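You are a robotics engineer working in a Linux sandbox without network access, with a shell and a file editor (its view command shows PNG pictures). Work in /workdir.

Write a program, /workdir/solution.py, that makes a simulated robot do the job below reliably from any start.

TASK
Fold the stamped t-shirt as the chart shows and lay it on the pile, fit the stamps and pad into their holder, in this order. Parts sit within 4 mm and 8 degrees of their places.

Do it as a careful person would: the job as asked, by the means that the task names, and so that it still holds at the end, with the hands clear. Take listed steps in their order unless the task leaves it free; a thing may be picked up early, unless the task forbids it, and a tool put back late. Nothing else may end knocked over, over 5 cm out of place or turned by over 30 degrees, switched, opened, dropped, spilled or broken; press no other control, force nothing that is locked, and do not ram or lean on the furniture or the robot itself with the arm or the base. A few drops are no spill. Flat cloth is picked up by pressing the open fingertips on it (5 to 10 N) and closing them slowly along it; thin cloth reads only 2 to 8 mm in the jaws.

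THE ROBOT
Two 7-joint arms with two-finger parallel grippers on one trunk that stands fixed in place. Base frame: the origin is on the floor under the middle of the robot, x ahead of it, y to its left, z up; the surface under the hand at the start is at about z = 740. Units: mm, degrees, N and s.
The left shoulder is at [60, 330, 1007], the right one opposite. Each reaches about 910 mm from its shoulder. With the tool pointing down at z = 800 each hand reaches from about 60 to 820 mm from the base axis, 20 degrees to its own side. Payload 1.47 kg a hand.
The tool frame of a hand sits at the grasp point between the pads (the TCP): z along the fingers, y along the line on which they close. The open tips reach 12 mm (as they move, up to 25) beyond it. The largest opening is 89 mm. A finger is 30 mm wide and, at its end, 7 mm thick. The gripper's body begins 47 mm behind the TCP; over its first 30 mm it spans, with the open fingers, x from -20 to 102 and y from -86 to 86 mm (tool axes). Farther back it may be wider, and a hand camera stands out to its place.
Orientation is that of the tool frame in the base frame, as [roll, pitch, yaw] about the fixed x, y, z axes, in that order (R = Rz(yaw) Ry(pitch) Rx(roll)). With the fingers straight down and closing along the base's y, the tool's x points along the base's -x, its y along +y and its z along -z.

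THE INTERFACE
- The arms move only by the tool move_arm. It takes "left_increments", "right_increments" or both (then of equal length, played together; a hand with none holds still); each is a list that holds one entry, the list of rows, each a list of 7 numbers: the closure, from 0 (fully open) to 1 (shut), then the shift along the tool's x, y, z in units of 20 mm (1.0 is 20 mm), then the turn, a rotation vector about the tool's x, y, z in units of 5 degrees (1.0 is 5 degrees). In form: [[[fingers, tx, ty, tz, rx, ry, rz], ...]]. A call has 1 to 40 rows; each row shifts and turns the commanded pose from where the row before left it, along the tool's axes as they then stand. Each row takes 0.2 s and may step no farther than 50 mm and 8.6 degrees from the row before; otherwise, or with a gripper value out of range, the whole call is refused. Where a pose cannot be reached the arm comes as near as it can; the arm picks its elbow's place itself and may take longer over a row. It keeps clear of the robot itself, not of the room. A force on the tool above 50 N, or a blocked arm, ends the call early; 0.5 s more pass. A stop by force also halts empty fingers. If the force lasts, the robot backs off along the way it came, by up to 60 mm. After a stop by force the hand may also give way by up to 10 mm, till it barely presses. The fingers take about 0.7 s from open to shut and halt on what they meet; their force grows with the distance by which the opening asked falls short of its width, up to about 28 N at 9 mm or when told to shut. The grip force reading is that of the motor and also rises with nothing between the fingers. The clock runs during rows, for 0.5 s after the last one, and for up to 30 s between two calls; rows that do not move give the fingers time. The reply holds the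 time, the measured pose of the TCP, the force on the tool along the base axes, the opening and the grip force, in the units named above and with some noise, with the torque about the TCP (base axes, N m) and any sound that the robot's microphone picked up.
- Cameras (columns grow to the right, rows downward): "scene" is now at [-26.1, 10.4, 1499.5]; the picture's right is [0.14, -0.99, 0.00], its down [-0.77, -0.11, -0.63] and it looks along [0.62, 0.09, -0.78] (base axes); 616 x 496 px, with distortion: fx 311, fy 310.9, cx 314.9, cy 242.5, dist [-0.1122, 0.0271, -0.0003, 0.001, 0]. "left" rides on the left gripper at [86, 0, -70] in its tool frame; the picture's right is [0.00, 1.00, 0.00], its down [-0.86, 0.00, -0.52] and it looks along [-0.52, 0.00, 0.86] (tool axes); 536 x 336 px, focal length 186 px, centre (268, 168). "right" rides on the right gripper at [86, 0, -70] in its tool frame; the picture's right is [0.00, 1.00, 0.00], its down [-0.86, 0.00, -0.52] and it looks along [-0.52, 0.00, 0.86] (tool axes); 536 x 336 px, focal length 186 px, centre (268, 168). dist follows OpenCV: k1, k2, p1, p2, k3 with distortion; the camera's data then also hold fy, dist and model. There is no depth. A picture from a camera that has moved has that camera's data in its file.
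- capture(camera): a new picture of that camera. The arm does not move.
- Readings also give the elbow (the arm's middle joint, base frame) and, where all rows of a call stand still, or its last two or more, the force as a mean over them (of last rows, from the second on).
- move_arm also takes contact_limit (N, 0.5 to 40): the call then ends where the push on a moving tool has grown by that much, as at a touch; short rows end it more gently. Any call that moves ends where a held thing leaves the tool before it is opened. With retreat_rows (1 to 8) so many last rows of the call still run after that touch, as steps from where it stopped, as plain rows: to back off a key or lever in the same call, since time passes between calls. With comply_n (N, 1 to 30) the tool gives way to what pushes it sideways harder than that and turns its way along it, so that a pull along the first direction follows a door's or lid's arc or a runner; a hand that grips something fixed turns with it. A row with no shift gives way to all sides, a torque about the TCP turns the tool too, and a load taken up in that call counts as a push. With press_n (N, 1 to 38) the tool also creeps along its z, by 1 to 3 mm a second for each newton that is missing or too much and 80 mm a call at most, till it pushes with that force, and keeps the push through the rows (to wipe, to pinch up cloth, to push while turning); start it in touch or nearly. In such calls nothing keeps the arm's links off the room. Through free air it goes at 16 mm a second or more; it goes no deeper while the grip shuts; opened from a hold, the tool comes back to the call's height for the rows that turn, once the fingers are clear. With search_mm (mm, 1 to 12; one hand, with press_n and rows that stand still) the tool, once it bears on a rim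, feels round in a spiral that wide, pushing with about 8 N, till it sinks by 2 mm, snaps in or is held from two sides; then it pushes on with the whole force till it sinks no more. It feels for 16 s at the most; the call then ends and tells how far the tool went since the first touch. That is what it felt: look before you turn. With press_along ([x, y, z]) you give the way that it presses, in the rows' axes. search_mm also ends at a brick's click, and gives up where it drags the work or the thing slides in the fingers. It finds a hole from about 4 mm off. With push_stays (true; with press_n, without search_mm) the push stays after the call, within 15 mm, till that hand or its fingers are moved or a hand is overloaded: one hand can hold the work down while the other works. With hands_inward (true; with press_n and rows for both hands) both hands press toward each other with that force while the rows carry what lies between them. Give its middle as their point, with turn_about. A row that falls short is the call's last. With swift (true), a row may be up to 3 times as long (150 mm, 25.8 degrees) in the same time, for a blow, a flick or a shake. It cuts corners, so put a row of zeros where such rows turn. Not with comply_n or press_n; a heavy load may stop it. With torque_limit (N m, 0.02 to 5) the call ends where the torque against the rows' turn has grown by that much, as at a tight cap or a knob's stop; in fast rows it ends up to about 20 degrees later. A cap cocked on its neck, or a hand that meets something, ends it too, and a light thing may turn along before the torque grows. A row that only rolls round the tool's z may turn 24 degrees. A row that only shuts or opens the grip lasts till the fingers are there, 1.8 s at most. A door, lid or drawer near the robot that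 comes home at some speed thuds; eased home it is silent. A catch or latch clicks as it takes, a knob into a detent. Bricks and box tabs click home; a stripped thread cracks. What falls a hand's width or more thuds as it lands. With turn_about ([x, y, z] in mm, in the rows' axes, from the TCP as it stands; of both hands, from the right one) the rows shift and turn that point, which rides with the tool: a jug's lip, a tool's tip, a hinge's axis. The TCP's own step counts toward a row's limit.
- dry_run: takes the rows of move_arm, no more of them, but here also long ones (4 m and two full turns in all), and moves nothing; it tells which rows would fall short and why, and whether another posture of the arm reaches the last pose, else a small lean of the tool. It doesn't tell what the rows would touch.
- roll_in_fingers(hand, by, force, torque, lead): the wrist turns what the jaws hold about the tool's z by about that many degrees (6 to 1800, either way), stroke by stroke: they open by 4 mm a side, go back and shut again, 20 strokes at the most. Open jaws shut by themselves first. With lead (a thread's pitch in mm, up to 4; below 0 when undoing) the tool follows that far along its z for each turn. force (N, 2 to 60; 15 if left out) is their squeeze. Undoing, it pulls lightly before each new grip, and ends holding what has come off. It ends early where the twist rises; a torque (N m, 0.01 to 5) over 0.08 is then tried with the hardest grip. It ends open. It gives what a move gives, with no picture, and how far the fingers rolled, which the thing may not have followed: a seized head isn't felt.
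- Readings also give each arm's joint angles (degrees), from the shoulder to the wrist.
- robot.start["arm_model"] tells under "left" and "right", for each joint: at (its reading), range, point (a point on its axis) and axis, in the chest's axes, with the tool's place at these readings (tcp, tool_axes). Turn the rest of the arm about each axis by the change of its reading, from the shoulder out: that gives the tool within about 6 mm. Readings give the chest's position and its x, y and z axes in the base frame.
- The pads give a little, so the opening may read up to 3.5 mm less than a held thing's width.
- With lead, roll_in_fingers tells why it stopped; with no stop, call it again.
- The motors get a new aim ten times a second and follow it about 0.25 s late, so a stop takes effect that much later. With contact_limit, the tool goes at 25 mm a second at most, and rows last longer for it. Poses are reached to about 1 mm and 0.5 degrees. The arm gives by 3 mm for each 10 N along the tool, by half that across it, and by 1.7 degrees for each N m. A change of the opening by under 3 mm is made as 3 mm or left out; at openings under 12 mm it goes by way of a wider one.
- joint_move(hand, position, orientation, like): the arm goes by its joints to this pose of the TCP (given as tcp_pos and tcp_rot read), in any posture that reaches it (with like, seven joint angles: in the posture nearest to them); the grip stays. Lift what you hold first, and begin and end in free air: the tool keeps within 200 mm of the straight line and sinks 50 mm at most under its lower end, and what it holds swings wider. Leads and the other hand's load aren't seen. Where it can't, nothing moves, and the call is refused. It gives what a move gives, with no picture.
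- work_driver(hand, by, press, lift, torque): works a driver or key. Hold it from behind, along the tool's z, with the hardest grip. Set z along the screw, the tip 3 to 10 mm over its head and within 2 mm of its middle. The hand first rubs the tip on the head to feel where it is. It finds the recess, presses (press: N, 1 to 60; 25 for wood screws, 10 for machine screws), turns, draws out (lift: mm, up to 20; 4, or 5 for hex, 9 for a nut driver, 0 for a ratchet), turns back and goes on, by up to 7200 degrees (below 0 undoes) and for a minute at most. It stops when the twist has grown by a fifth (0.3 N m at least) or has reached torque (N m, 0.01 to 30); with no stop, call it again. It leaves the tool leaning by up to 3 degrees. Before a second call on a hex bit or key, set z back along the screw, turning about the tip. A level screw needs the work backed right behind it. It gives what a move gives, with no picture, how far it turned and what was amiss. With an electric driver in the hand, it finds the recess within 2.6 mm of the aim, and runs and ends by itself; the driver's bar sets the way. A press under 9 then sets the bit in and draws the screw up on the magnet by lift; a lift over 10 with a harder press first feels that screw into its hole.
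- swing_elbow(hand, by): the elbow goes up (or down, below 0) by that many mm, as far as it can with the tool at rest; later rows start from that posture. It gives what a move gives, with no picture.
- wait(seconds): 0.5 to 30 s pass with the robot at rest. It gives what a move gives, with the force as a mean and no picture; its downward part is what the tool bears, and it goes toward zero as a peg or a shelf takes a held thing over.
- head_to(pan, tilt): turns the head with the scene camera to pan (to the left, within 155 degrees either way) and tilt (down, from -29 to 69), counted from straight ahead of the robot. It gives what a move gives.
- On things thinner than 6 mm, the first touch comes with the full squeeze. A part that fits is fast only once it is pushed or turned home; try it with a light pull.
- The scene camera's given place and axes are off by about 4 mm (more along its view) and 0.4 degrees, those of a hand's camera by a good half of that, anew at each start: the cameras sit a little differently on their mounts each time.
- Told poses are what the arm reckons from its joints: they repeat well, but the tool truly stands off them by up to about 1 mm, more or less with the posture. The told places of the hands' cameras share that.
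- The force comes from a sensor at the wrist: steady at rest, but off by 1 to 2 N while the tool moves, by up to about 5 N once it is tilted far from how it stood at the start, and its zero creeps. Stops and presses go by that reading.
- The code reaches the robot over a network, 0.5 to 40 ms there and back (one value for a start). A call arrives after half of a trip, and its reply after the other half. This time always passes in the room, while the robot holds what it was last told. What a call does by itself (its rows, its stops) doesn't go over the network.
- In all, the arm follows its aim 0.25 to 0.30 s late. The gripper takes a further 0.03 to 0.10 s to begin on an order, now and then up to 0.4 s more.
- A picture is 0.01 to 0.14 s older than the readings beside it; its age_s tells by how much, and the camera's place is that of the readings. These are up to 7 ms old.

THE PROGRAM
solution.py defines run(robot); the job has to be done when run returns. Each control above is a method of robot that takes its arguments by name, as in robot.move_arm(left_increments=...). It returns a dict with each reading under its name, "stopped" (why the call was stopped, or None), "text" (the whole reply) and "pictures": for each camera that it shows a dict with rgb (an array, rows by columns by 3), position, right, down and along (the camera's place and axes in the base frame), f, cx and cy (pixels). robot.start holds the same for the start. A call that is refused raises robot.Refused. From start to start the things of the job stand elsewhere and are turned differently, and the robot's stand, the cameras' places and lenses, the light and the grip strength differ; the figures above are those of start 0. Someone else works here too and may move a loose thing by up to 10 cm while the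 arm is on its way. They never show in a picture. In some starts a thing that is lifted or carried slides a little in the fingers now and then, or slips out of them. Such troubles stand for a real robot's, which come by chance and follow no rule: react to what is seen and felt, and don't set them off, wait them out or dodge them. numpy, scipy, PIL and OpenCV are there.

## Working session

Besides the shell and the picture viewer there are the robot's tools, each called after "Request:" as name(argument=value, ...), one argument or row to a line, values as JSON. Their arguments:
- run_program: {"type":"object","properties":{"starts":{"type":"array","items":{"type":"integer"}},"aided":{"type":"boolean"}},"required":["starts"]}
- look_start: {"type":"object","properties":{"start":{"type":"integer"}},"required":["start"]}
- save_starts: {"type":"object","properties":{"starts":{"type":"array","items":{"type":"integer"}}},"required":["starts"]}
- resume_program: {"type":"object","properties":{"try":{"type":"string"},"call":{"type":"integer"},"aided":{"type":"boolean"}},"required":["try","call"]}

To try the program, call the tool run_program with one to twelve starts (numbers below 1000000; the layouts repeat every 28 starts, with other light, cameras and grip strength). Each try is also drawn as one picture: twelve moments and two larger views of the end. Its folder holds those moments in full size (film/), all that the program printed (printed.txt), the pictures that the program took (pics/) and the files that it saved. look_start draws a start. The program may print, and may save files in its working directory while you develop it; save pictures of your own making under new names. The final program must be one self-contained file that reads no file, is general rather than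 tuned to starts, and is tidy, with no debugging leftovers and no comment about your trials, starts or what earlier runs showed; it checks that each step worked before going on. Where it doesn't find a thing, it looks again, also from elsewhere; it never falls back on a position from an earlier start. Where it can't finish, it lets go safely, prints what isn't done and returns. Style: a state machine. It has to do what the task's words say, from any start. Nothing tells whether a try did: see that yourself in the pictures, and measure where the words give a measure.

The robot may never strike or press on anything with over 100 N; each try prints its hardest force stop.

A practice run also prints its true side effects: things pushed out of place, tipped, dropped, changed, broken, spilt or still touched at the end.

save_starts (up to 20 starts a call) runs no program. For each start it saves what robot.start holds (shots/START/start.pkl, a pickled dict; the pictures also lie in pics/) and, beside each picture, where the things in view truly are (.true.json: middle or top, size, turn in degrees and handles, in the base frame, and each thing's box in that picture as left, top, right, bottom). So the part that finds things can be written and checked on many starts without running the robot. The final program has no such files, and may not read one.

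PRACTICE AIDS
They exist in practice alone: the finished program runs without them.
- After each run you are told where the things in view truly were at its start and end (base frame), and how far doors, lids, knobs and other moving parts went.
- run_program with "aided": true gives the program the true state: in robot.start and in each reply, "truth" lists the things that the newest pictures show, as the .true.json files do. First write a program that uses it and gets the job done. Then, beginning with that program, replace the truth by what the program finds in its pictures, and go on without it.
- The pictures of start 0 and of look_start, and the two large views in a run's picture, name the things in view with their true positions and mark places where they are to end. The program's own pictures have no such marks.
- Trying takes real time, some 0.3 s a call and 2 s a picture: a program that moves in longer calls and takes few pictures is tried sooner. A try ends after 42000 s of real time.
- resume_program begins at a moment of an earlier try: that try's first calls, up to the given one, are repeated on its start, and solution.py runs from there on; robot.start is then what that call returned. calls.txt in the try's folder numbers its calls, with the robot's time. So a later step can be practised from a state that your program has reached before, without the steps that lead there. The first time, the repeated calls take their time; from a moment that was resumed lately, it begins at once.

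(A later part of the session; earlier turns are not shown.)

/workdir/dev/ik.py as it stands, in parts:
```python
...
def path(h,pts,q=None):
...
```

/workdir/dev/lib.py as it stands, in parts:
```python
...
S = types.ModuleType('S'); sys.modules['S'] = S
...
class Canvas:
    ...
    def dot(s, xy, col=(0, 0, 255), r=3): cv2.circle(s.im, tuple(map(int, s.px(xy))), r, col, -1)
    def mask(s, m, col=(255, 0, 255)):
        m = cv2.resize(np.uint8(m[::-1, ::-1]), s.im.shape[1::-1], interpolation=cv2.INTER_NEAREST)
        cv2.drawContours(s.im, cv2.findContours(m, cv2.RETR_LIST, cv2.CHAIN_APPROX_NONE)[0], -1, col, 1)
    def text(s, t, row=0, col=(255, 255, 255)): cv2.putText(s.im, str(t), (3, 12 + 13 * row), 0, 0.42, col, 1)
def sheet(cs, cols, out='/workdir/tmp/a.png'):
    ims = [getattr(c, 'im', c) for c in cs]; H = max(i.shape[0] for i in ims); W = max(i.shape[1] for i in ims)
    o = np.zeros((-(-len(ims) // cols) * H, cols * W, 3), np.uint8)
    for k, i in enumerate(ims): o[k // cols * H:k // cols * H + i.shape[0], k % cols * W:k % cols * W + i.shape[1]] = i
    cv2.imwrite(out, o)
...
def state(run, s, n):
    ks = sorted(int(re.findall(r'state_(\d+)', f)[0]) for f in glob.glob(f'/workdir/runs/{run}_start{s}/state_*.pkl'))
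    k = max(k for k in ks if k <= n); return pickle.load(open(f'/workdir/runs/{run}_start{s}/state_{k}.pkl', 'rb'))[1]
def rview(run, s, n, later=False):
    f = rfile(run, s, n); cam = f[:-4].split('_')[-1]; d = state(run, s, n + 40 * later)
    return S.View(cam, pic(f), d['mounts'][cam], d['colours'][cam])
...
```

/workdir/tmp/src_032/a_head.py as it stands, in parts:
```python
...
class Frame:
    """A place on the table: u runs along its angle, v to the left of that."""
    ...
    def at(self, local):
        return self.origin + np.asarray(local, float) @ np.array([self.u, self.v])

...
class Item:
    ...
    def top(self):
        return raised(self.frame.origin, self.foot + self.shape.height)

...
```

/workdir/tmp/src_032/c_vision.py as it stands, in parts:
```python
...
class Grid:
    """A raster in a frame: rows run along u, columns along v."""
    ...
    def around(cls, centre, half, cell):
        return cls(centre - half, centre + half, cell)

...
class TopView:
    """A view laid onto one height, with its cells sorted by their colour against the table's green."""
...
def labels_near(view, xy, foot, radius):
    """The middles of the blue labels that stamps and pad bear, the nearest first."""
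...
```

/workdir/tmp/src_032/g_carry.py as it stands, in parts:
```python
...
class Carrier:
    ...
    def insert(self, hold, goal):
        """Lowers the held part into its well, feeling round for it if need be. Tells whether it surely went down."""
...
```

```bash
cd /workdir && cat src/h_fold.py src/i_job.py
```

```text
# ---------------------------------------------------------------- handling the shirt

PINCH_DEPTH = 20.0
ALL_LAYERS = 5.0
SLEEVE_SPAN = 415.0
ACROSS = {hand: 90.0 * SIDE[hand] for hand in HANDS}
EDGE_HOLD, EDGE_LEAN = 64.0, 9.0
HANDS_APART = 238.0
FOLD_FROM_GRIP, COLLAR_FROM_PRINT = 49.0, 102.0
SWING = ((94, 465), (47, 462), (0, 452), (35, 420), (58, 378), (88, 341))


def fold_line(along):
    """How far from the middle the sides are folded. The hem is made narrower, to lie hidden in the folded shirt."""
    return 88 + 0.025 * along


@dataclass(frozen=True)
class Pinch:
    """One finger stays on a point while the other sweeps up to it from a way. With no way, both close on it."""
    point: np.ndarray
    yaw: float
    way: np.ndarray = field(default_factory=lambda: np.zeros(2))
    opening: float = 40.0
    lean: np.ndarray = field(default_factory=lambda: np.zeros(2))

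    def pose(self, hand, height, share=1.0):
        opening = self.opening * share
        point = raised(self.point + self.way * max(opening, 4) / 2, TABLE + height - tips_short(self.opening))
        return squarely(hand, Pose(point, self.yaw, self.lean, opening))

    def deeper(self, by):
        return replace(self, point=self.point - by * self.way, opening=self.opening + 1.5 * by)

    def turned_over(self, way, radius, height, steps, slack):
        """The poses that turn the pinched flap over, about a line that lies this far along a way, and take up its slack."""
        rise = 0.8 * radius + 0.4 * slack
        return [Pose(raised(self.point + way * radius * (1 - math.cos(angle)),
                            TABLE + 4 + rise * math.sin(angle) + height * angle / math.pi), self.yaw, self.lean)
                for angle in np.linspace(0, math.pi, steps + 1)[1:]]


class Folder:
    """Spreads the shirt in the lane, folds it and lays it on the pile."""

    def __init__(self, arms, eyes, scene):
        self.arms, self.eyes, self.scene = arms, eyes, scene
        self.hem = self.packet = None
        self.misses = 0

    @property
    def room(self):
        return self.scene.table.room_for_shirt(self.scene.lane)

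    def look(self, height=5):
        return self.scene.shirt(self.scene.overview(self.scene.lane), TABLE + height)

    def look_closely(self, xy, height, half):
        view = self.scene.close_view(raised(xy, TABLE + height), 2 * half, hand=RIGHT)
        return self.scene.shirt(view, TABLE + height, Grid.around(xy, half, 2.0))

    def pinch(self, pinches, height=10, force=7):
        """Pinches the cloth, with a deeper bite after a miss. Gives the pinches at the points that the fingers hold."""
        arms = self.arms
        pinches = {hand: pinch.deeper(6 * min(self.misses, 2)) for hand, pinch in pinches.items()}
        nearest = min(pinch.point[0] for pinch in pinches.values())
        arms.rest(*(hand for hand in HANDS if hand not in pinches and arms.asked[hand] > 0))
        arms.travel({hand: pinch.pose(hand, height + 60 + 0.2 * (pinch.point[0] - nearest))
                     for hand, pinch in pinches.items()})
        arms.move({hand: [pinch.pose(hand, height)] for hand, pinch in pinches.items()})
        arms.move({hand: [pinch.pose(hand, height, share) for share in [1] * 7 + [0.8, 0.6, 0.4, 0.2, 0, 0]]
                   for hand, pinch in pinches.items()}, press_n=force)
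        if min(arms.opening(hand) for hand in pinches) < 1.2:
            self.misses += 1
            raise Trouble('a pinch missed the cloth')
        self.misses = 0
        return {hand: replace(pinch, point=arms.pose(hand).point[:2]) for hand, pinch in pinches.items()}

    def release(self, hands, way, opening=30, stroke=0):
        """Opens and draws the hands off slowly. The finger over the trailing cloth stays still, or strokes its end down."""
        ways = {hand: [self.arms.pose(hand).moved(raised(way * (opening * share / 2 + stroke * part), -0.35 * stroke * part),
                                                  opening=opening * share)
                       for share, part in ((0.4, 0.15), (0.7, 0.4), (1, 0.7), (1, 1))] for hand in hands}
        self.arms.move({hand: way + [replace(way[-1], point=way[-1].at((0, 0, -50)))] for hand, way in ways.items()},
                       step=17)

    def abreast(self, half, places, step=40):
        """Takes both hands, side by side over the lane, through places (x, height)."""
        self.arms.move({hand: [Pose(np.array([x, self.scene.lane + SIDE[hand] * half, TABLE + height]), ACROSS[hand])
                               for x, height in places] for hand in HANDS}, step=step)

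    def pinch_sleeve(self):
        """Takes the end that juts out of the heap with the right hand."""
        rough = max(self.look(30).tips(), key=lambda tip: tip.point @ heading(-40))
        tips = self.look_closely(rough.inset(20), 25, 130).tips()
        tip = min(tips, key=lambda tip: length(tip.point - rough.point), default=rough)
        if length(tip.point - rough.point) > 45:
            raise Trouble('the shirt has been moved')
        yaws = bearing(tip.way) + 25 + np.array([0, 180, -20, 160, 20, 200, -45, 135, 45, 225, 90, 270])
        pinches = [Pinch(tip.inset(inset), yaw, opening=45, lean=lean * heading(yaw))
                   for inset, lean, yaw in itertools.product((22, 30, 38, 50), (0, 12), yaws)]
        pinches = [pinch for pinch in pinches if self.scene.table.allows(RIGHT, pinch.pose(RIGHT, 0))]
        if not pinches:
            raise Trouble('the sleeve is out of reach')
        self.pinch({RIGHT: pinches[0]}, height=14)
        self.scene.heap = None

    def trail(self):
        """Hangs the shirt from the right hand and trails it over the table. Gives the tip that trails last."""
        x, lane, start = self.scene.table.front + 170, self.scene.lane, self.arms.pose(RIGHT)
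        self.arms.move({RIGHT: [start.moved([-20, 0, 130]), Pose(np.array([x, lane + 100, TABLE + 470]), -70)]})
        self.arms.move({RIGHT: [Pose(np.array([x, lane - 180, TABLE + 250]), -90)]}, step=35)
        tips = self.scene.shirt(self.eyes.look_toward(np.array([500.0, lane])), TABLE + 8).tips()
        return max(tips, key=lambda tip: tip.point @ heading(85), default=None)

    def open_out(self):
        """Hangs the shirt between both hands by its sleeves and lays it down."""
        self.pinch_sleeve()
        tip = self.trail()
        if not tip:
            raise Trouble('the second sleeve was not found')
        self.pinch({LEFT: Pinch(tip.inset(12), ACROSS[LEFT], opening=45)})
        end = min(self.room - 100, self.scene.table.front + 390)
        start = max(end - 390, 280)
        self.arms.move({LEFT: [self.arms.pose(LEFT).lifted(130)], RIGHT: [self.arms.pose(RIGHT).lifted(30)]})
        self.abreast(SLEEVE_SPAN / 2, [(start + 20, 406), (start, 336), (end, 16)])
        self.release(HANDS, heading(0))

    @property
    def hidden(self):
        """How much of the shirt hangs over the table's edge, or nearly so."""
        return max(self.scene.table.front + 5 - self.hem.origin[0], 0)

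    def on_table(self, cloth):
        return cloth.grid.xy[..., 0] > self.scene.table.front + 14

    def find_hem(self, cloth):
        """Finds the hem, and tells whether it lies as it was laid. One that hangs over the edge is not judged by sight."""
        laid = self.hem and cloth.hem(self.hem.shifted((0.7 * self.hidden, 0)))
        if laid and self.hidden > 15:
            laid = laid.shifted((self.hem.origin[0] - laid.origin[0], 0))
        self.hem = laid or cloth.hem()
        return bool(laid)

    def hem_pinch(self, cloth, side):
        near = (self.hem.local(cloth.grid.xy)[..., 0] < 90 + self.hidden) & self.on_table(cloth)
        return self.hem.at(cloth.corner(self.hem, (-1, side), PINCH_DEPTH, near) + [5, 0])

    def flatten(self, cloth):
        """Hangs the shirt from the corners of its hem, swings its collar out ahead and lays it along the lane."""
        hem, front, half = self.hem, self.scene.table.front, HEM_WIDTH / 2 - PINCH_DEPTH
        held = self.pinch({hand: Pinch(self.hem_pinch(cloth, SIDE[hand]), hem.angle + ACROSS[hand], -hem.u) for hand in HANDS})
        tail = max(np.mean([hem.local(pinch.point)[0] for pinch in held.values()]) - 30, 0)
        far = min(self.room - 15, 800, front + 442)
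        self.abreast(half, [(front + 170, 160), (far - 140, 380 - tail), (far - 140, 465 - tail)])
        self.arms.call('wait', seconds=1.0)
        self.abreast(half, [(far - back, height - tail) for back, height in SWING]
                     + [(far - 412 + tail, 20), (far - 425 + tail, 12)], step=49.5)
        self.release(HANDS, heading(180))
        self.hem = Frame(np.array([far - 437, self.scene.lane]))

    def uncovered(self, cloth, width):
        """The area that the shirt leaves bare where its body should lie."""
        start = self.hidden + 15
        return cloth.missing(self.hem.shifted(((start + 380) / 2, 0)).at(rectangle(380 - start, width)))

    def lies_flat(self, cloth, slack):
        """Whether the whole body lies open along the lane."""
        return (self.uncovered(cloth, HEM_WIDTH - 40) < 100 * slack and cloth.ends(self.hem, 65)[1] > SHIRT_LENGTH - slack
                and abs(self.hem.angle) < 15 and abs(self.hem.origin[1] - self.scene.lane) < 50)

    def turn_over(self, pinches, way, radius, height, steps, slack=0, stroke=0):
        """Pinches a flap and turns it over along a way. The radius is reckoned from the point that a hand holds."""
        self.arms.move({hand: pinch.turned_over(way, radius(pinch.point), height + stroke / 2, steps, slack)
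                        for hand, pinch in self.pinch(pinches, height).items()}, step=42)
        self.release(pinches, way, stroke=stroke)

    def side_pinch(self, hand, point):
        side = SIDE[hand]
        return Pinch(point, side * max(side * self.hem.angle, side * azimuth(hand, point) + 10), side * self.hem.v)

    def fold_side(self, cloth, hand):
        """Folds in what lies beyond the fold line on one hand's side. Tells whether there was anything."""
        hem, side, pinches = self.hem, SIDE[hand], {}
        along, across = np.moveaxis(hem.local(cloth.grid.xy), -1, 0)
        beyond = (side * across > fold_line(along) + 4) & self.on_table(cloth)
        near = cloth.corner(hem, (-1, side), PINCH_DEPTH, beyond & (along < 120 + self.hidden / 2))
        far = cloth.corner(hem, (0.5, side), PINCH_DEPTH, beyond & (along > HANDS_APART + (0 if near is None else near[0])))
        if far is not None:
            pinches[hand] = self.side_pinch(hand, hem.at(far + [0, -5 * side]))
        if near is not None:
            pinches[OTHER[hand]] = Pinch(hem.at(near + [0, -5 * side]), hem.angle + 180, side * hem.v)

        def radius(point):
            along, across = hem.local(point)
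            return side * across - fold_line(along)

        if pinches:
            self.turn_over(pinches, -side * hem.v, radius, 10, 8)
        return bool(pinches)

    def tuck_in(self, cloth, hand):
        """Lays an end that juts out of the strip on one hand's side back onto it. Tells whether there was one."""
        side, places = SIDE[hand], np.arange(self.hidden + 120, 385, 6)
        edge = cloth.edges(self.hem, places)[HANDS.index(hand)]
        jut = side * edge - fold_line(places)
        jut -= max(np.percentile(jut, 30), -3)
        if jut.max() < 15:
            return False
        point = self.hem.at((places[jut > jut.max() - 4].mean(), edge[jut.argmax()] - side * min(jut.max() - 3, 22)))
        self.turn_over({hand: self.side_pinch(hand, point)}, -side * self.hem.v, lambda _: 12 + jut.max(), 16, 6)
        return True

    @staticmethod
    def edge_pinches(frame, opening):
        """Both hands side by side on the near edge of the folded shirt, with their cameras turned outward."""
        return {hand: Pinch(frame.at((22, EDGE_HOLD * SIDE[hand])), frame.angle - ACROSS[hand], -frame.u, opening,
                            -EDGE_LEAN * SIDE[hand] * frame.v) for hand in HANDS}

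    def fold_hem(self, cloth):
        """Brings the hem of the strip up to the collar. Tells whether it is up.

        A hem that hangs far over the edge is first drawn onto the table; the slack rises in an arch toward the middle.
        """
        hidden, far = self.hidden, cloth.ends(self.hem, 55)[1]
        strip = cloth.centred(self.hem, (hidden + 25, hidden + 50, far - 85, far - 55))
        if hidden > 42:
            self.turn_over(self.edge_pinches(strip.shifted((hidden + 50, 0)), 40), strip.u, lambda _: hidden / 2 - 5, 18, 6)
            self.hem = strip.shifted((hidden, 0))
            return False
        near = cloth.ends(strip, 55)[0] if hidden < 15 else far - SHIRT_LENGTH - 20
        self.turn_over(self.edge_pinches(strip.shifted((max(near, hidden - 15) + 2, 0)), 43), strip.u,
                       lambda point: (near + far) / 2 - 4 - strip.local(point)[0], 18, 12,
                       slack=max(SHIRT_LENGTH - far + near, 0), stroke=28)
        self.packet = strip.shifted((far - 110, 0))
        return True

    def draw_square(self, packet_length, left_over):
        """Draws the shirt on till its middle is that far from the pile's, each hand as far as its side lags."""
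        pile = self.scene.pile.frame
        fold = np.mean([pile.local(self.arms.pose(hand).point[:2])[0] for hand in HANDS]) - FOLD_FROM_GRIP
        guess = pile.shifted((fold + packet_length - 69, 0))
        seen = find_print(self.eyes.look_toward(np.array([500.0, self.scene.lane])), guess) or guess
        along, across = pile.local(seen.origin)
        skew = np.clip(math.radians(wrap(seen.angle - pile.angle)) * 0.6 + across / 250, -0.2, 0.2)
        pull = max((fold + along + COLLAR_FROM_PRINT) / 2 - left_over, abs(skew) * EDGE_HOLD / 2)
        self.arms.move({hand: [self.arms.pose(hand).moved(raised(-pile.u * (pull + SIDE[hand] * skew * EDGE_HOLD), 0))]
                        for hand in HANDS}, step=8)

    def stack(self, packet_length):
        """Lifts the folded shirt by its fold and lays it the other side up on the pile."""
        spine, pile = self.packet.shifted((-packet_length / 2, 0)), self.scene.pile.frame
        pinches = self.pinch(self.edge_pinches(spine.shifted((14, 0)), 62), height=22, force=8)
        if min(self.arms.opening(hand) for hand in HANDS) < ALL_LAYERS:
            self.release(HANDS, -spine.u, 44)
            pinches = self.pinch(self.edge_pinches(spine.shifted((22, 0)), 70), height=22, force=10)
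        asides = {hand: spine.local(pinch.point)[1] for hand, pinch in pinches.items()}

        def sweep(frame, places, step):
            self.arms.move({hand: [Pose(raised(frame.at((along, asides[hand])), TABLE + height),
                                        frame.angle - ACROSS[hand], -EDGE_LEAN * SIDE[hand] * frame.v)
                                   for along, height in places] for hand in HANDS}, step=step)

        edge, hang = Frame(pile.at((packet_length / 2, 0)), pile.angle + 180), PILE.height + packet_length
        sweep(spine, [(30, 60), (30, hang + 4)], 30)
        sweep(edge, [(-45, hang + 20), (-45, hang - 25)], 30)
        sweep(edge, [(60, hang - 65), (packet_length - 75, PILE.height + 80), (packet_length - 54, PILE.height + 40)], 25)
        for left_over in (10, 0):
            self.draw_square(packet_length, left_over)
        self.release(HANDS, edge.u, 44, stroke=36)


# ---------------------------------------------------------------- the job

class State(Enum):
    SURVEY = 'find the things of the job'
    CLEAR = 'clear the work zone'
    OPEN_OUT = 'open the shirt out'
    FLATTEN = 'spread the shirt face down'
    FOLD_SIDES = 'fold the sides and sleeves in'
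    FOLD_HEM = 'fold the hem up to the collar'
    FETCH_PILE = 'draw the pile up'
    STACK = 'lay the shirt on the pile'
    INSPECT = 'check the shirt on the pile'
    RETURN_PILE = 'put the pile back'
    RETURN_HOLDER = 'put the holder back'
    FIT = 'fit the stamps and the pad'
    FEEL = 'check that stamps and pad sit in their wells'
    DONE = 'nothing'


# How often a state may be entered, and where to go on from it after that.
LIMITS = {
    State.SURVEY: (3, State.DONE),
    State.CLEAR: (18, State.RETURN_HOLDER),
    State.OPEN_OUT: (4, State.RETURN_HOLDER),
    State.FLATTEN: (8, State.RETURN_HOLDER),
    State.FOLD_SIDES: (10, State.RETURN_HOLDER),
    State.FOLD_HEM: (4, State.RETURN_HOLDER),
    State.FETCH_PILE: (6, State.RETURN_PILE),
    State.STACK: (3, State.RETURN_PILE),
    State.INSPECT: (4, State.RETURN_PILE),
    State.RETURN_PILE: (14, State.RETURN_HOLDER),
    State.RETURN_HOLDER: (8, State.FIT),
    State.FIT: (24, State.DONE),
    State.FEEL: (4, State.DONE),
}


class Job:
    """The state machine. Each state looks first, does one step if one is needed and names the next state."""

    def __init__(self, robot):
        self.arms = Arms(robot)
        self.eyes = Eyes(self.arms)
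        self.scene = Scene(self.arms, self.eyes)
        self.carrier = Carrier(self.arms, self.eyes, self.scene)
        self.slider = Slider(self.arms, self.scene)
        self.folder = Folder(self.arms, self.eyes, self.scene)
        self.visits = dict.fromkeys(State, 0)
        self.undone = []
        self.tries = dict.fromkeys((HOLDER, *PARTS), 0)

    def run(self, state=State.SURVEY):
        while state is not State.DONE:
            self.visits[state] += 1
            limit, following = LIMITS[state]
            if self.visits[state] > limit:
                self.undone.append(state.value)
                state = following
                continue
            try:
                self.arms.rest(*(hand for hand in HANDS if self.arms.askew(hand) > 80))
                state = getattr(self, state.name.lower())()
            except Trouble as trouble:
                print(f'Trying to {state.value}: {trouble}')
                with contextlib.suppress(Trouble):
                    self.arms.let_go()
        with contextlib.suppress(Trouble):
            self.arms.rest(*HANDS)
        print('Not done: ' + ', '.join(self.undone) if self.undone else 'Done.')

    def survey(self):
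        self.scene.survey()
        return State.CLEAR

    def next_of(self, things):
        """The thing that was tried least often, so that one that fails does not hold up the others."""
        item = min(things, key=lambda item: self.tries[item.shape])
        self.tries[item.shape] += 1
        return item

    def clear(self):
        scene = self.scene
        scene.find_lost()
        things = [item for item in (scene.holder, *scene.parts.values()) if scene.in_zone(item.outline).any()]
        if not things:
            return State.OPEN_OUT
        self.carrier.set_aside(self.next_of(things), ROOM.grown(scene.in_zone(ROOM.xy), 8))
        return State.CLEAR

    def open_out(self):
        self.folder.hem = None
        self.folder.open_out()
        return State.FLATTEN

    def flatten(self):
        folder = self.folder
        cloth = folder.look()
        laid = folder.find_hem(cloth)
        if not folder.hem:
            return State.OPEN_OUT
        if laid and folder.lies_flat(cloth, slack=10 + 9 * self.visits[State.FLATTEN]):
            folder.hem = cloth.centred(folder.hem, np.linspace(folder.hidden + 40, 220, 8))
            return State.FOLD_SIDES
        folder.flatten(cloth)
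        return State.FLATTEN

    def fold_sides(self):
        folder = self.folder
        cloth = folder.look()
        if folder.uncovered(cloth, 120) > 2500:
            return State.FLATTEN
        if any(step(cloth, hand) for step in (folder.fold_side, folder.tuck_in) for hand in HANDS):
            return State.FOLD_SIDES
        return State.FOLD_HEM

    def fold_hem(self):
        return State.FETCH_PILE if self.folder.fold_hem(self.folder.look()) else State.FOLD_HEM

    def fetch_pile(self):
        scene = self.scene
        station = Frame(np.array([max(scene.table.front + 115, 440), self.folder.packet.origin[1] - 215]), 180)
        if scene.sight_pile().frame.near(station, 35, 12):
            return State.STACK
        self.slider.draw(station)
        return State.FETCH_PILE

    def stack(self):
        folder = self.folder
        folder.packet, size = folder.look_closely(folder.packet.origin, 20, 175).packet(folder.packet)
        if np.abs(size - [PILE_LENGTH, PILE_WIDTH]).max() > 55:
            raise Trouble('the folded shirt is not of the size of the pile')
        folder.stack(size[0])
        return State.INSPECT

    def inspect(self):
        if not self.scene.sight_stack():
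            self.undone.append('lay the shirt square on the pile')
        return State.RETURN_PILE

    def return_pile(self):
        scene = self.scene
        if PILE not in scene.homes:
            return State.RETURN_HOLDER
        pile, home = scene.sight_pile().frame, scene.homes[PILE].frame
        if scene.cover and (stroke := self.slider.next_stroke(home)):
            self.slider.shove(*stroke)
        elif not scene.cover and not pile.near(home, 22, 14):
            self.slider.draw(home)
        else:
            return State.RETURN_HOLDER
        return State.RETURN_PILE

    def return_holder(self):
        self.scene.find_lost()
        holder = self.scene.holder
        if holder.frame.near(self.scene.home(holder).frame, 15, 8):
            return State.FIT
        self.carrier.bring(holder, self.scene.home(holder))
        return State.RETURN_HOLDER

    def fit(self):
        scene = self.scene
        scene.find_lost()
        scene.check_wells()
        loose = [item for shape, item in scene.parts.items() if shape not in scene.fitted]
        if not loose:
            return State.FEEL if len(scene.fitted) == len(PARTS) else State.FIT
        item = self.next_of(loose)
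        if item.foot > TABLE and self.carrier.feel_seat(item):
            scene.fitted.add(item.shape)
        else:
            self.carrier.bring(scene.parts[item.shape], scene.well(item.shape))
        return State.FIT

    def feel(self):
        scene = self.scene
        scene.fitted = {shape for shape in PARTS if self.carrier.feel_seat(scene.well(shape))}
        return State.DONE if len(scene.fitted) == len(PARTS) else State.FIT


def run(robot):
    Job(robot).run()
```

```bash
cd /workdir && cat dev/lib.py | head -80; cat dev/log.py | head -90; cat tmp/t30.py
```

```text
"""Loads the sources as one module, plus helpers for offline checks."""
import glob, json, pickle, sys, types, time
import numpy as np, cv2
S = types.ModuleType('S'); sys.modules['S'] = S
exec(compile(''.join(open(f).read() for f in sorted(glob.glob('/workdir/src/[a-z]_*.py'))), 'src', 'exec'), S.__dict__)
def pic(f):
    p = json.load(open(f[:-4] + '.json')); p['rgb'] = cv2.imread(f)[:, :, ::-1].copy(); return p
def view(f, ref=None, mount=None):
    cam = f[:-4].split('_')[-1]; p = pic(f); m = np.zeros(6) if mount is None else mount
    r = ref or f[:f.rindex('/')] + '/000_%s.png' % cam
    return S.View(cam, p, m, S.table_colour(S.View(cam, pic(r), m)))
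def truth(n):
    t = {}
    for c in ('left', 'right', 'scene'):
        t.update({x['name']: x for x in json.load(open(f'/workdir/shots/{n}/pics/000_{c}.true.json'))['things']})
    return t
class Canvas:
    def __init__(s, v, grid, z=742, zoom=1):
        s.g, s.k = grid, zoom; rgb, seen = v.rectify(grid, z)
        s.im = np.clip(rgb * 230 / np.percentile(rgb[seen], 99.5) * (0.4 + 0.6 * seen[..., None]), 0, 255).astype(np.uint8)[::-1, ::-1, ::-1].copy()
        s.im = cv2.resize(s.im, None, fx=zoom, fy=zoom, interpolation=cv2.INTER_CUBIC)
    def px(s, xy):
        i = (np.array(s.g.shape) - 1 - s.g.index(np.asarray(xy, float)) + 0.5) * s.k - 0.5
        return np.int32(np.round(i[..., ::-1]))
    def poly(s, xy, col=(0, 0, 255), closed=True): cv2.polylines(s.im, [s.px(xy)], closed, col, 1)
    def dot(s, xy, col=(0, 0, 255), r=3): cv2.circle(s.im, tuple(map(int, s.px(xy))), r, col, -1)
    def mask(s, m, col=(255, 0, 255)):
        m = cv2.resize(np.uint8(m[::-1, ::-1]), s.im.shape[1::-1], interpolation=cv2.INTER_NEAREST)
        cv2.drawContours(s.im, cv2.findContours(m, cv2.RETR_LIST, cv2.CHAIN_APPROX_NONE)[0], -1, col, 1)
    def text(s, t, row=0, col=(255, 255, 255)): cv2.putText(s.im, str(t), (3, 12 + 13 * row), 0, 0.42, col, 1)
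def sheet(cs, cols, out='/workdir/tmp/a.png'):
    ims = [getattr(c, 'im', c) for c in cs]; H = max(i.shape[0] for i in ims); W = max(i.shape[1] for i in ims)
    o = np.zeros((-(-len(ims) // cols) * H, cols * W, 3), np.uint8)
    for k, i in enumerate(ims): o[k // cols * H:k // cols * H + i.shape[0], k % cols * W:k % cols * W + i.shape[1]] = i
    cv2.imwrite(out, o)
import re, os
def log(run, s):
    return open(f'/workdir/runs/{run}_start{s}/log.txt').read().split('\n')
def truths(run, s):
    """call number -> {name: thing} as last seen"""
    out, now = {}, {}
    for l in open(f'/workdir/runs/{run}_start{s}/truth.jsonl'):
        r = json.loads(l); now = dict(now)
        for t in r['things']: now[t['name'].split()[0] if 'fabric' in t['name'] else t['name']] = t
        out[r['n']] = now
    return out
def state(run, s, n):
    ks = sorted(int(re.findall(r'state_(\d+)', f)[0]) for f in glob.glob(f'/workdir/runs/{run}_start{s}/state_*.pkl'))
    k = max(k for k in ks if k <= n); return pickle.load(open(f'/workdir/runs/{run}_start{s}/state_{k}.pkl', 'rb'))[1]
def rview(run, s, n, later=False):
    f = rfile(run, s, n); cam = f[:-4].split('_')[-1]; d = state(run, s, n + 40 * later)
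    return S.View(cam, pic(f), d['mounts'][cam], d['colours'][cam])
def calls(run, s, pattern):
    return [int(l.split()[0]) for l in log(run, s) if re.search(pattern, l) and l[0].isdigit()]
KEY = {'square stamp': 'square', 'round stamp': 'round', 'hexagon stamp': 'hexagon', 'oblong stamp': 'oblong', 'ink pad': 'fabric', 'holder': 'stamp holder'}
def rfile(run, s, n):
    P = sorted((p for p in glob.glob(f'/workdir/runs/{run}_start{s}/pics/*.png') if '/000_' not in p), key=lambda p: int(p.split('/')[-1].split('_')[0]))
    C = calls(run, s, ' PIC '); return P[C.index(n) + len(P) - len(C)]
def titem(shape, t):
    x = t.get(KEY[shape.name])
    return x and S.Item(shape, S.Frame(np.array(x['centre'][:2]), x['yaw']), x['centre'][2] - shape.height / 2 + (0.5 if shape is S.HOLDER else 0))


import sys, time, json, pickle, traceback, copy, base64, zlib
T0 = time.time()
def LOG(*a):
    with open('log.txt', 'a') as f: print(*a, file=f)
def r0(x): return np.round(np.asarray(x, float)).astype(int).tolist()
class Spy:
    def __init__(s, robot): s.r = robot; s.start = robot.start; s.Refused = robot.Refused; s.n = 0; s.t = robot.start['t']; s.keep(robot.start)
    def keep(s, r):
        if r.get('truth'):
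            with open('truth.jsonl', 'a') as f: f.write(json.dumps({'n': s.n, 'things': r['truth']}) + '\n')
    def __getattr__(s, k):
        def call(**kw):
            s.n += 1; f = sys._getframe(1); who = []
            while f and len(who) < 4:
                if f.f_code.co_name not in ('call', 'follow', 'move', 'run', '<module>', 'look', 'wrapped') and f.f_globals is globals(): who.append(f.f_code.co_name)
                f = f.f_back
            who = '<'.join(who)
            try: r = getattr(s.r, k)(**kw)
            except s.Refused as e:
                LOG(s.n, who, k, 'REFUSED', e); raise
            if k == 'dry_run':
                LOG(s.n, who, 'DRY', r['text'][:300].replace('\n', ' ')); return r
            s.keep(r)
            if k == 'capture':
                t = [x for x in r.get('truth') or [] if 'own_corners' in x]
                LOG(s.n, who, 'PIC', kw['camera'], *([r0(t[0]['own_corners']), 'neck', r0(t[0]['neck']), 'top', t[0]['top_z']] if t and 'neck' in t[0] else []))
            else:
                s.t = r['t']; hands = [h for h in HANDS if h + '_increments' in kw or kw.get('hand') == h]
                LOG(s.n, who, k if k != 'move_arm' else len(kw[hands[0] + '_increments'][0]), f"t{r['t']:.0f} R{time.time() - T0:.0f}",
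                    *[f"{h[0]}{r0(r[h + '_tcp_pos'])} j{r0(r[h + '_joint angles'])[2::2]} o{r[h + '_opening']} F{r0(r[h + '_contact_force'])}" for h in hands], 'STOP ' + str(r['stopped'])[:90] if r['stopped'] else '')
                if 'short' in r['text'] or 'reach' in r['text'] or 'near as' in r['text']: LOG('  ..', [l[:300] for l in r['text'].split('\n') if 'short' in l or 'reach' in l or 'near as' in l])
            return r
        return call
def snapshot(job):
    sights = [(z, w, [((v.camera, {k: x for k, x in v.picture.items() if k != 'rgb'}), p) for v, p in vs]) for z, w, vs in job.eyes.sightings]
    item = lambda i: i and (i.shape.name, i.frame.origin, i.frame.angle, i.foot)
    fr = lambda f: f and (f.origin, f.angle)
    sc = job.scene; t = sc.table
    return dict(mounts=job.eyes.mounts, colours=job.eyes.colours, sights=sights, heights=[((v.camera, {k: x for k, x in v.picture.items() if k != 'rgb'}), z) for v, z in job.eyes.heights],
                table=t and (t.front, t.left, t.right, fr(t.chart), t.chart_width, np.packbits(t.spare)), lane=sc.lane, heap=sc.heap,
                holder=item(sc.holder), pile=item(sc.pile), parts=[item(i) for i in sc.parts.values()], fitted=[s.name for s in sc.fitted],
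                homes=[item(i) for i in sc.homes.values()], hem=fr(job.folder.hem), packet=fr(job.folder.packet), cover=sc.cover,
                asked=job.arms.asked, resting=job.arms.resting, job={k: v for k, v in vars(job).items() if isinstance(v, (bool, int, float, list))})
def restore(job, d):
    shapes = {s.name: s for s in (*PARTS, HOLDER, PILE)}
    item = lambda i: i and Item(shapes[i[0]], Frame(i[1], i[2]), i[3])
    fr = lambda f: f and Frame(*f)
    e, sc = job.eyes, job.scene; e.mounts, e.colours = d['mounts'], d['colours']; e.heights = [(View(c, p, e.mounts[c]), z) for (c, p), z in d.get('heights', [])]
    e.sightings = [(z, w, [(View(c, p, e.mounts[c]), px) for (c, p), px in vs]) for z, w, vs in d['sights']]
    t = d['table']; sc.table = Table(t[0], t[1], t[2], fr(t[3]), t[4], np.unpackbits(t[5])[:ROOM.shape[0] * ROOM.shape[1]].reshape(ROOM.shape) > 0)
    sc.lane, sc.heap, sc.holder, sc.pile = d['lane'], d['heap'], item(d['holder']), item(d['pile'])
    sc.parts = {i.shape: i for i in map(item, d['parts'])}; sc.fitted = {shapes[n] for n in d['fitted']}; sc.homes = {i.shape: i for i in map(item, d['homes'])}
    job.folder.hem, job.folder.packet, sc.cover = fr(d['hem']), fr(d['packet']), d.get('cover')
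    vars(job).update(d['job']); job.arms.asked = d['asked']; job.arms.resting = d['resting']; job.arms.clearance = sc.table.chart_gap
def watched(job, spy):
    def wrapper(state, step):
        def wrapped():
            LOG('==', state.name, 'call', spy.n, 't', round(spy.t)); pickle.dump((state.name, snapshot(job)), open(f'state_{spy.n}.pkl', 'wb'))
            if state.name in STOP or time.time() - T0 > CAP or job.visits[state] > MOST.get(state.name, 99): finish(job); raise Enough
            try: return step()
            except Trouble as e:
                LOG('!! TROUBLE', e); raise
        return wrapped
    for state in LIMITS: setattr(job, state.name.lower(), wrapper(state, getattr(job, state.name.lower())))
def traced(cls, name, show):
    f = getattr(cls, name)
    def wrapped(*a, **k):
        r = f(*a, **k)
        try: LOG('  ..', name, show(r, *a))
        except Exception as e: LOG('  ..', name, 'log error', e)
        return r
    setattr(cls, name, wrapped)
FR = lambda f: f and f'({f.origin[0]:.1f},{f.origin[1]:.1f},{f.angle:.1f})'
IT = lambda i: i and i.shape.name.split()[0] + FR(i.frame)
traced(Carrier, 'sight', lambda r, *a: IT(r))
traced(Carrier, 'plan', lambda r, s, i, g, p: r and (IT(i), IT(r[1]), r[0].hand, r[0].closing, r[0].lean))
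traced(Scene, 'name_part', lambda r, *a: IT(r))
traced(Carrier, 'lower', lambda r, *a: round(r, 1))
traced(Scene, 'sight_pile', lambda r, *a: IT(r))
traced(Scene, 'survey', lambda r, s: (r0([s.table.front, s.table.left, s.table.room_for_shirt(s.lane) - s.table.front, s.lane]), IT(s.holder), IT(s.pile), [IT(i) for i in s.parts.values()]))
traced(Cloth, 'hem', lambda r, *a: FR(r))
traced(Cloth, 'packet', lambda r, *a: (FR(r[0]), r0(r[1])))
traced(Cloth, 'tips', lambda r, *a: [(r0(t.point), round(bearing(t.way)), round(float(t.bulk), 2)) for t in r])
traced(Cloth, 'centred', lambda r, *a: FR(r))
traced(Slider, 'shove', lambda r, s, p, f: ([(x.hand, x.side, x.flip, x.lean) for x in p.values()], FR(f[0]), FR(f[-1])))
traced(Carrier, 'feel_seat', lambda r, s, i: (i.shape.name, bool(r), round(s.scene.parts[i.shape].foot, 1)))
RESUME = None; STOP = (); CAP = 7000; MOST = {}
class Enough(Exception): pass
# t30.py run:start:call ... : raw pictures, enlarged
import sys; sys.path.insert(0,'/workdir/dev')
from lib import *
ims=[]
for a in sys.argv[2:]:
    r,s,n=a.split(':'); im=cv2.imread(rfile(r,s,int(n))); im=cv2.resize(im,None,fx=1.5,fy=1.5,interpolation=cv2.INTER_CUBIC); cv2.putText(im,a,(3,14),0,0.5,(0,0,255),1); ims.append(im)
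sheet(ims,int(sys.argv[1]))
```

```bash
cd /workdir && ls runs/032_start537 | head -50 | tr '\n' ' '; echo; grep -v "^ *$" runs/032_start537/printed.txt | cut -c1-200 | head -40; echo ------; grep -v "^ *$" runs/032_start550/printed.txt | cut -c1-200 | head -40
```

```text
calls.txt film film.png log.txt pics printed.txt solution.py state_0.pkl state_116.pkl state_126.pkl state_128.pkl state_134.pkl state_142.pkl state_145.pkl state_154.pkl state_162.pkl state_164.pkl state_177.pkl state_180.pkl state_186.pkl state_194.pkl state_202.pkl state_210.pkl state_212.pkl state_226.pkl state_240.pkl state_254.pkl state_258.pkl state_313.pkl state_335.pkl state_350.pkl state_356.pkl state_360.pkl state_398.pkl state_434.pkl state_473.pkl state_509.pkl state_543.pkl state_581.pkl state_59.pkl state_79.pkl state_97.pkl 
Trying to fit the stamps and the pad: the round stamp is not in its well
Trying to fit the stamps and the pad: the oblong stamp is not in its well
------
Trying to clear the work zone: stopped in row 1 (left hand): the held thing left the tool; the commanded pose is now the measured one
Trying to fit the stamps and the pad: the oblong stamp is not where it was
Trying to fit the stamps and the pad: the oblong stamp is not where it was
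Trying to fit the stamps and the pad: the oblong stamp is not where it was
Trying to fit the stamps and the pad: the oblong stamp is not where it was
Trying to fit the stamps and the pad: the oblong stamp is not where it was
Trying to fit the stamps and the pad: the oblong stamp is not where it was
Trying to fit the stamps and the pad: the oblong stamp is not where it was
```

```bash
cd /workdir && awk '/== FIT call 212/,/== FIT call 398/' runs/032_start537/log.txt | cut -c1-170 | grep -v "travel<" | head -150
```

```text
(no output)
```

```bash
cd /workdir && grep "^==" runs/032_start537/log.txt | tr '\n' ';' | cut -c1-1500; echo; awk '/ call 240 /,/ call 398 /' runs/032_start537/log.txt | cut -c1-170 | grep -v "travel<" | head -150
```

```text
== SURVEY call 0 t 0;== CLEAR call 59 t 86;== CLEAR call 79 t 116;== CLEAR call 97 t 144;== OPEN_OUT call 97 t 144;== FLATTEN call 116 t 191;== FLATTEN call 126 t 216;== FOLD_SIDES call 128 t 220;== FOLD_SIDES call 134 t 234;== FOLD_SIDES call 142 t 254;== FOLD_HEM call 145 t 260;== FETCH_PILE call 154 t 283;== FETCH_PILE call 162 t 305;== STACK call 164 t 306;== INSPECT call 177 t 330;== RETURN_PILE call 180 t 336;== RETURN_PILE call 186 t 351;== RETURN_PILE call 194 t 370;== RETURN_PILE call 202 t 388;== RETURN_PILE call 210 t 407;== RETURN_HOLDER call 212 t 409;== RETURN_HOLDER call 226 t 430;== FIT call 226 t 430;== FIT call 240 t 449;== FIT call 254 t 471;== FIT call 258 t 476;== FIT call 313 t 552;== FIT call 335 t 584;== FIT call 350 t 609;== FIT call 356 t 622;== FIT call 360 t 627;== FIT call 398 t 673;== FIT call 434 t 722;== FIT call 473 t 771;== FIT call 509 t 816;== FIT call 543 t 860;== FIT call 581 t 909;== END t 913.3 real 6328;

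== FIT call 240 t 449
242 close_view<sight_holder<check_wells<fit PIC left
  .. plan ('round(678.5,296.9,-19.8)', 'round(563.3,54.3,331.7)', 'left', 60.0, 0)
244 sight<approach<carry<bring PIC left
  .. sight round(678.7,296.8,-19.8)
245 carry<bring<fit 4 t458 R5200 l[678, 297, 797] j[-1, 1, 133] o58.5 F[0, 1, 0] 
246 carry<bring<fit 1 t460 R5203 l[679, 297, 775] j[-2, 1, 133] o58.5 F[0, 0, 0] 
247 grip<carry<bring<fit 1 t461 R5206 l[679, 297, 775] j[-2, 1, 133] o40.6 F[0, 0, 0] 
248 skim<carry<bring<fit 12 t464 R5215 l[587, 16, 801] j[4, -3, 154] o40.6 F[0, 0, -1] 
249 insert<carry<bring<fit PIC left
250 skim<insert<carry<bring 3 t466 R5221 l[563, 54, 820] j[3, -2, 152] o40.6 F[0, 0, 0] 
251 lower<insert<carry<bring 2 t467 R5225 l[564, 54, 804] j[3, -2, 152] o40.6 F[0, 0, -1] 
252 lower<insert<carry<bring 7 t469 R5232 l[564, 54, 783] j[3, -2, 152] o40.6 F[0, 0, 0] STOP stopped in row 7 (left hand): the force on the tool changed by as much as wa
  .. lower -0.3
253 grip<carry<bring<fit 1 t470 R5234 l[564, 54, 783] j[3, -2, 152] o48.0 F[0, 0, 0] 
254 lift_off<carry<bring<fit 3 t471 R5237 l[563, 54, 817] j[3, -2, 152] o48.0 F[0, 1, 0] 
== FIT call 254 t 471
256 close_view<sight_holder<check_wells<fit PIC left
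!! TROUBLE the round stamp is not in its well
257 let_go 1 t475 R5246 l[519, 89, 923] j[10, -2, 94] o88.9 F[0, 1, -1] r[170, -692, 904] j[-16, -5, -85] o88.5 F[0, 0, 0] 
258 let_go 3 t476 R5249 l[518, 88, 923] j[10, -2, 94] o60.1 F[0, 0, 0] r[170, -692, 904] j[-16, -5, -85] o60.5 F[0, 0, 0] 
== FIT call 258 t 476
260 close_view<labels_about<likely_spots<find_parts PIC left
262 rest<overview<likely_spots<find_parts joint_move t483 R5264 l[171, 731, 904] j[-4, -1, 92] o88.9 F[0, 0, 0] 
263 look_toward<overview<likely_spots<find_parts head_to t484 R5266 
264 look_toward<overview<likely_spots<find_parts PIC scene
266 close_view<find_parts<find_lost<fit PIC left
268 close_view<find_parts<find_lost<fit PIC left
270 close_view<labels_about<likely_spots<find_parts PIC left
272 close_view<labels_about<likely_spots<find_parts PIC left
274 close_view<labels_about<likely_spots<find_parts PIC left
276 close_view<labels_about<likely_spots<find_parts PIC left
278 close_view<labels_about<likely_spots<find_parts PIC left
280 close_view<labels_about<likely_spots<find_parts PIC left
282 close_view<labels_about<likely_spots<find_parts PIC left
285 close_view<labels_about<likely_spots<find_parts PIC right
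287 close_view<labels_about<likely_spots<find_parts PIC right
289 close_view<labels_about<likely_spots<find_parts PIC right
292 close_view<labels_about<likely_spots<find_parts PIC left
294 close_view<labels_about<likely_spots<find_parts PIC left
296 close_view<labels_about<likely_spots<find_parts PIC left
298 close_view<sight_holder<check_wells<fit PIC left
  .. plan ('ink(537.3,384.9,-80.4)', 'ink(477.6,135.8,331.9)', 'left', 270.0, 0)
300 sight<approach<carry<bring PIC left
  .. sight ink(537.0,385.2,-80.4)
301 carry<bring<fit 4 t537 R5394 l[537, 385, 790] j[40, -24, -70] o88.9 F[0, 0, 0] 
302 carry<bring<fit 1 t538 R5398 l[537, 385, 769] j[39, -29, -66] o88.9 F[0, 1, 0] 
303 grip<carry<bring<fit 1 t540 R5402 l[537, 385, 770] j[40, -30, -66] o69.8 F[0, 0, 0] 
304 skim<carry<bring<fit 10 t542 R5413 l[439, 157, 796] j[44, -13, 6] o69.8 F[0, 0, 0] 
305 insert<carry<bring<fit PIC left
306 skim<insert<carry<bring 3 t544 R5419 l[477, 137, 795] j[40, -20, 11] o69.8 F[0, 1, 0] 
307 lower<insert<carry<bring 2 t545 R5422 l[476, 137, 799] j[40, -19, 11] o69.8 F[0, 1, -1] 
308 lower<insert<carry<bring 7 t546 R5428 l[476, 136, 787] j[38, -21, 12] o69.8 F[0, 0, 0] STOP stopped in row 5 (left hand): the force on the tool changed by as much as 
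  .. lower 9.8
309 insert<carry<bring<fit 1 t547 R5432 l[476, 136, 790] j[39, -20, 12] o69.8 F[0, 0, 0] 
310 lower<insert<carry<bring 2 t548 R5435 l[478, 136, 789] j[38, -21, 12] o69.8 F[0, 1, 0] 
311 lower<insert<carry<bring 5 t550 R5441 l[478, 136, 778] j[37, -23, 13] o69.8 F[0, 0, 1] STOP stopped in row 5 (left hand): the force on the tool changed by as much as 
  .. lower 0.5
312 grip<carry<bring<fit 1 t551 R5444 l[478, 136, 778] j[37, -23, 13] o78.0 F[0, 0, 0] 
313 lift_off<carry<bring<fit 3 t552 R5447 l[478, 136, 813] j[41, -16, 9] o78.0 F[0, 1, 0] 
== FIT call 313 t 552
315 look_toward<overview<likely_spots<find_parts PIC scene
317 close_view<find_parts<find_lost<fit PIC left
319 close_view<labels_about<likely_spots<find_parts PIC left
321 close_view<find_parts<find_lost<fit PIC left
  .. name_part round(565.1,53.8,22.0)
323 close_view<sight_holder<check_wells<fit PIC left
  .. plan ('oblong(741.3,268.4,-15.7)', 'oblong(539.7,133.0,331.5)', 'left', 0.0, 0)
325 sight<approach<carry<bring PIC left
  .. sight oblong(741.7,268.5,-15.8)
326 carry<bring<fit 4 t570 R5496 l[742, 269, 797] j[15, -14, 86] o46.4 F[0, 1, 0] 
327 carry<bring<fit 1 t572 R5499 l[742, 269, 774] j[14, -14, 86] o46.4 F[0, 0, 0] 
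328 grip<carry<bring<fit 1 t574 R5505 l[742, 269, 774] j[14, -14, 86] o28.1 F[0, 0, 2] 
329 skim<carry<bring<fit 12 t577 R5517 l[518, 93, 824] j[25, -13, 98] o28.1 F[0, 1, 0] 
330 insert<carry<bring<fit PIC left
331 skim<insert<carry<bring 4 t579 R5523 l[540, 133, 820] j[23, -12, 92] o28.1 F[0, 0, 0] 
332 lower<insert<carry<bring 2 t580 R5526 l[541, 133, 804] j[24, -15, 94] o28.1 F[0, 1, 0] 
333 lower<insert<carry<bring 7 t582 R5533 l[541, 133, 782] j[23, -16, 95] o28.1 F[0, 1, 1] STOP stopped in row 7 (left hand): the force on the tool changed by as much as 
  .. lower -0.6
334 grip<carry<bring<fit 1 t583 R5536 l[541, 133, 782] j[23, -17, 95] o35.9 F[0, 0, 0] 
335 lift_off<carry<bring<fit 3 t584 R5539 l[540, 134, 818] j[24, -14, 93] o35.9 F[0, 0, 0] 
== FIT call 335 t 584
337 close_view<sight_holder<check_wells<fit PIC left
  .. plan ('hexagon(373.6,249.7,10.4)', 'hexagon(592.1,106.3,331.8)', 'right', 0.0, 0)
340 sight<approach<carry<bring PIC right
  .. sight hexagon(373.5,249.7,10.5)
341 carry<bring<fit 4 t596 R5568 r[374, 250, 797] j[32, -29, -24] o57.7 F[1, 0, 0] 
342 carry<bring<fit 1 t597 R5571 r[374, 249, 775] j[31, -29, -24] o57.7 F[0, 0, 0] 
343 grip<carry<bring<fit 1 t599 R5576 r[374, 249, 775] j[31, -29, -24] o38.6 F[1, 0, 0] 
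344 skim<carry<bring<fit 11 t602 R5584 r[570, 67, 826] j[25, -21, -13] o38.6 F[0, 0, 0] 
345 insert<carry<bring<fit PIC right
346 skim<insert<carry<bring 4 t603 R5591 r[594, 106, 825] j[24, -21, -13] o38.6 F[0, 0, 0] 
347 lower<insert<carry<bring 3 t605 R5595 r[594, 107, 805] j[24, -21, -13] o38.6 F[0, 0, 0] 
348 lower<insert<carry<bring 7 t607 R5603 r[594, 107, 783] j[23, -22, -13] o38.6 F[0, 0, 1] STOP stopped in row 7 (right hand): the force on the tool changed by as much a
  .. lower 0.1
349 grip<carry<bring<fit 1 t608 R5605 r[594, 107, 783] j[23, -22, -12] o47.2 F[1, 0, 0] 
350 lift_off<carry<bring<fit 3 t609 R5608 r[593, 107, 818] j[23, -21, -13] o47.2 F[0, 0, 0] 
== FIT call 350 t 609
353 close_view<sight_holder<check_wells<fit PIC left
355 touch_down<feel_seat<fit 8 t621 R5641 l[566, 53, 800] j[31, -24, 15] o0.0 F[0, 1, 1] STOP stopped in row 8 (left hand): the force on the tool changed by as much as wa
356 feel_seat<fit 3 t622 R5644 l[566, 54, 840] j[33, -21, 14] o87.0 F[0, 0, 0] 
  .. feel_seat ('round stamp', True, np.float64(747.8))
== FIT call 356 t 622
358 close_view<sight_holder<check_wells<fit PIC left
!! TROUBLE the oblong stamp is not in its well
359 let_go 1 t625 R5651 l[508, 118, 923] j[37, -6, 5] o88.9 F[0, 0, 0] r[174, -693, 903] j[-18, -5, -18] o47.2 F[0, 0, 0] 
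360 let_go 3 t627 R5655 l[508, 118, 924] j[37, -6, 5] o60.1 F[0, 0, 0] r[174, -693, 903] j[-18, -5, -18] o60.1 F[0, 0, 0] 
== FIT call 360 t 627
362 close_view<labels_about<likely_spots<find_parts PIC left
364 look_toward<overview<likely_spots<find_parts PIC scene
366 close_view<find_parts<find_lost<fit PIC left
368 close_view<labels_about<likely_spots<find_parts PIC left
370 close_view<find_parts<find_lost<fit PIC left
372 close_view<labels_about<likely_spots<find_parts PIC left
374 close_view<labels_about<likely_spots<find_parts PIC left
376 close_view<labels_about<likely_spots<find_parts PIC left
378 close_view<labels_about<likely_spots<find_parts PIC left
380 close_view<labels_about<likely_spots<find_parts PIC left
382 close_view<labels_about<likely_spots<find_parts PIC left
385 close_view<labels_about<likely_spots<find_parts PIC right
387 close_view<labels_about<likely_spots<find_parts PIC right
389 close_view<labels_about<likely_spots<find_parts PIC right
392 close_view<labels_about<likely_spots<find_parts PIC left
394 close_view<labels_about<likely_spots<find_parts PIC left
396 close_view<labels_about<likely_spots<find_parts PIC left
398 close_view<sight_holder<check_wells<fit PIC left
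== FIT call 398 t 673
```

```bash
cd /workdir && cat > tmp/t43.py <<'E'
# t43.py cols run:start:call ... : holder views with the ink mask and the labels that labels_near finds
import sys; sys.path.insert(0,'/workdir/dev')
from lib import *
cs=[]
for a in sys.argv[2:]:
    r,s,n=a.split(':'); n=int(n); v=rview(r,s,n); d=state(r,s,n); h=d['holder']; H=S.Frame(h[1],h[2])
    foot=757-9; g=S.Grid.around(H.origin,125,1.0); top=S.TopView(v,g,foot+26)
    c=Canvas(v,g,foot+26,2)
    ink = top.seen & (top.light > 0.25) & (top.blue - 0.45 * np.abs(top.red - 0.4) > 0.07) & ~top.cloth
    c.mask(ink)
    for l in S.labels_near(v,H.origin,foot,110): c.dot(l,(0,255,255))
    for p in S.PARTS: c.dot(H.at(p.well),(0,0,255),2)
    c.text(a); cs.append(c)
sheet(cs,int(sys.argv[1]))
E
python3 tmp/t43.py 3 032:537:256 032:537:260 032:537:323 032:537:337 032:537:358 032:537:370
```

```text
(no output)
```

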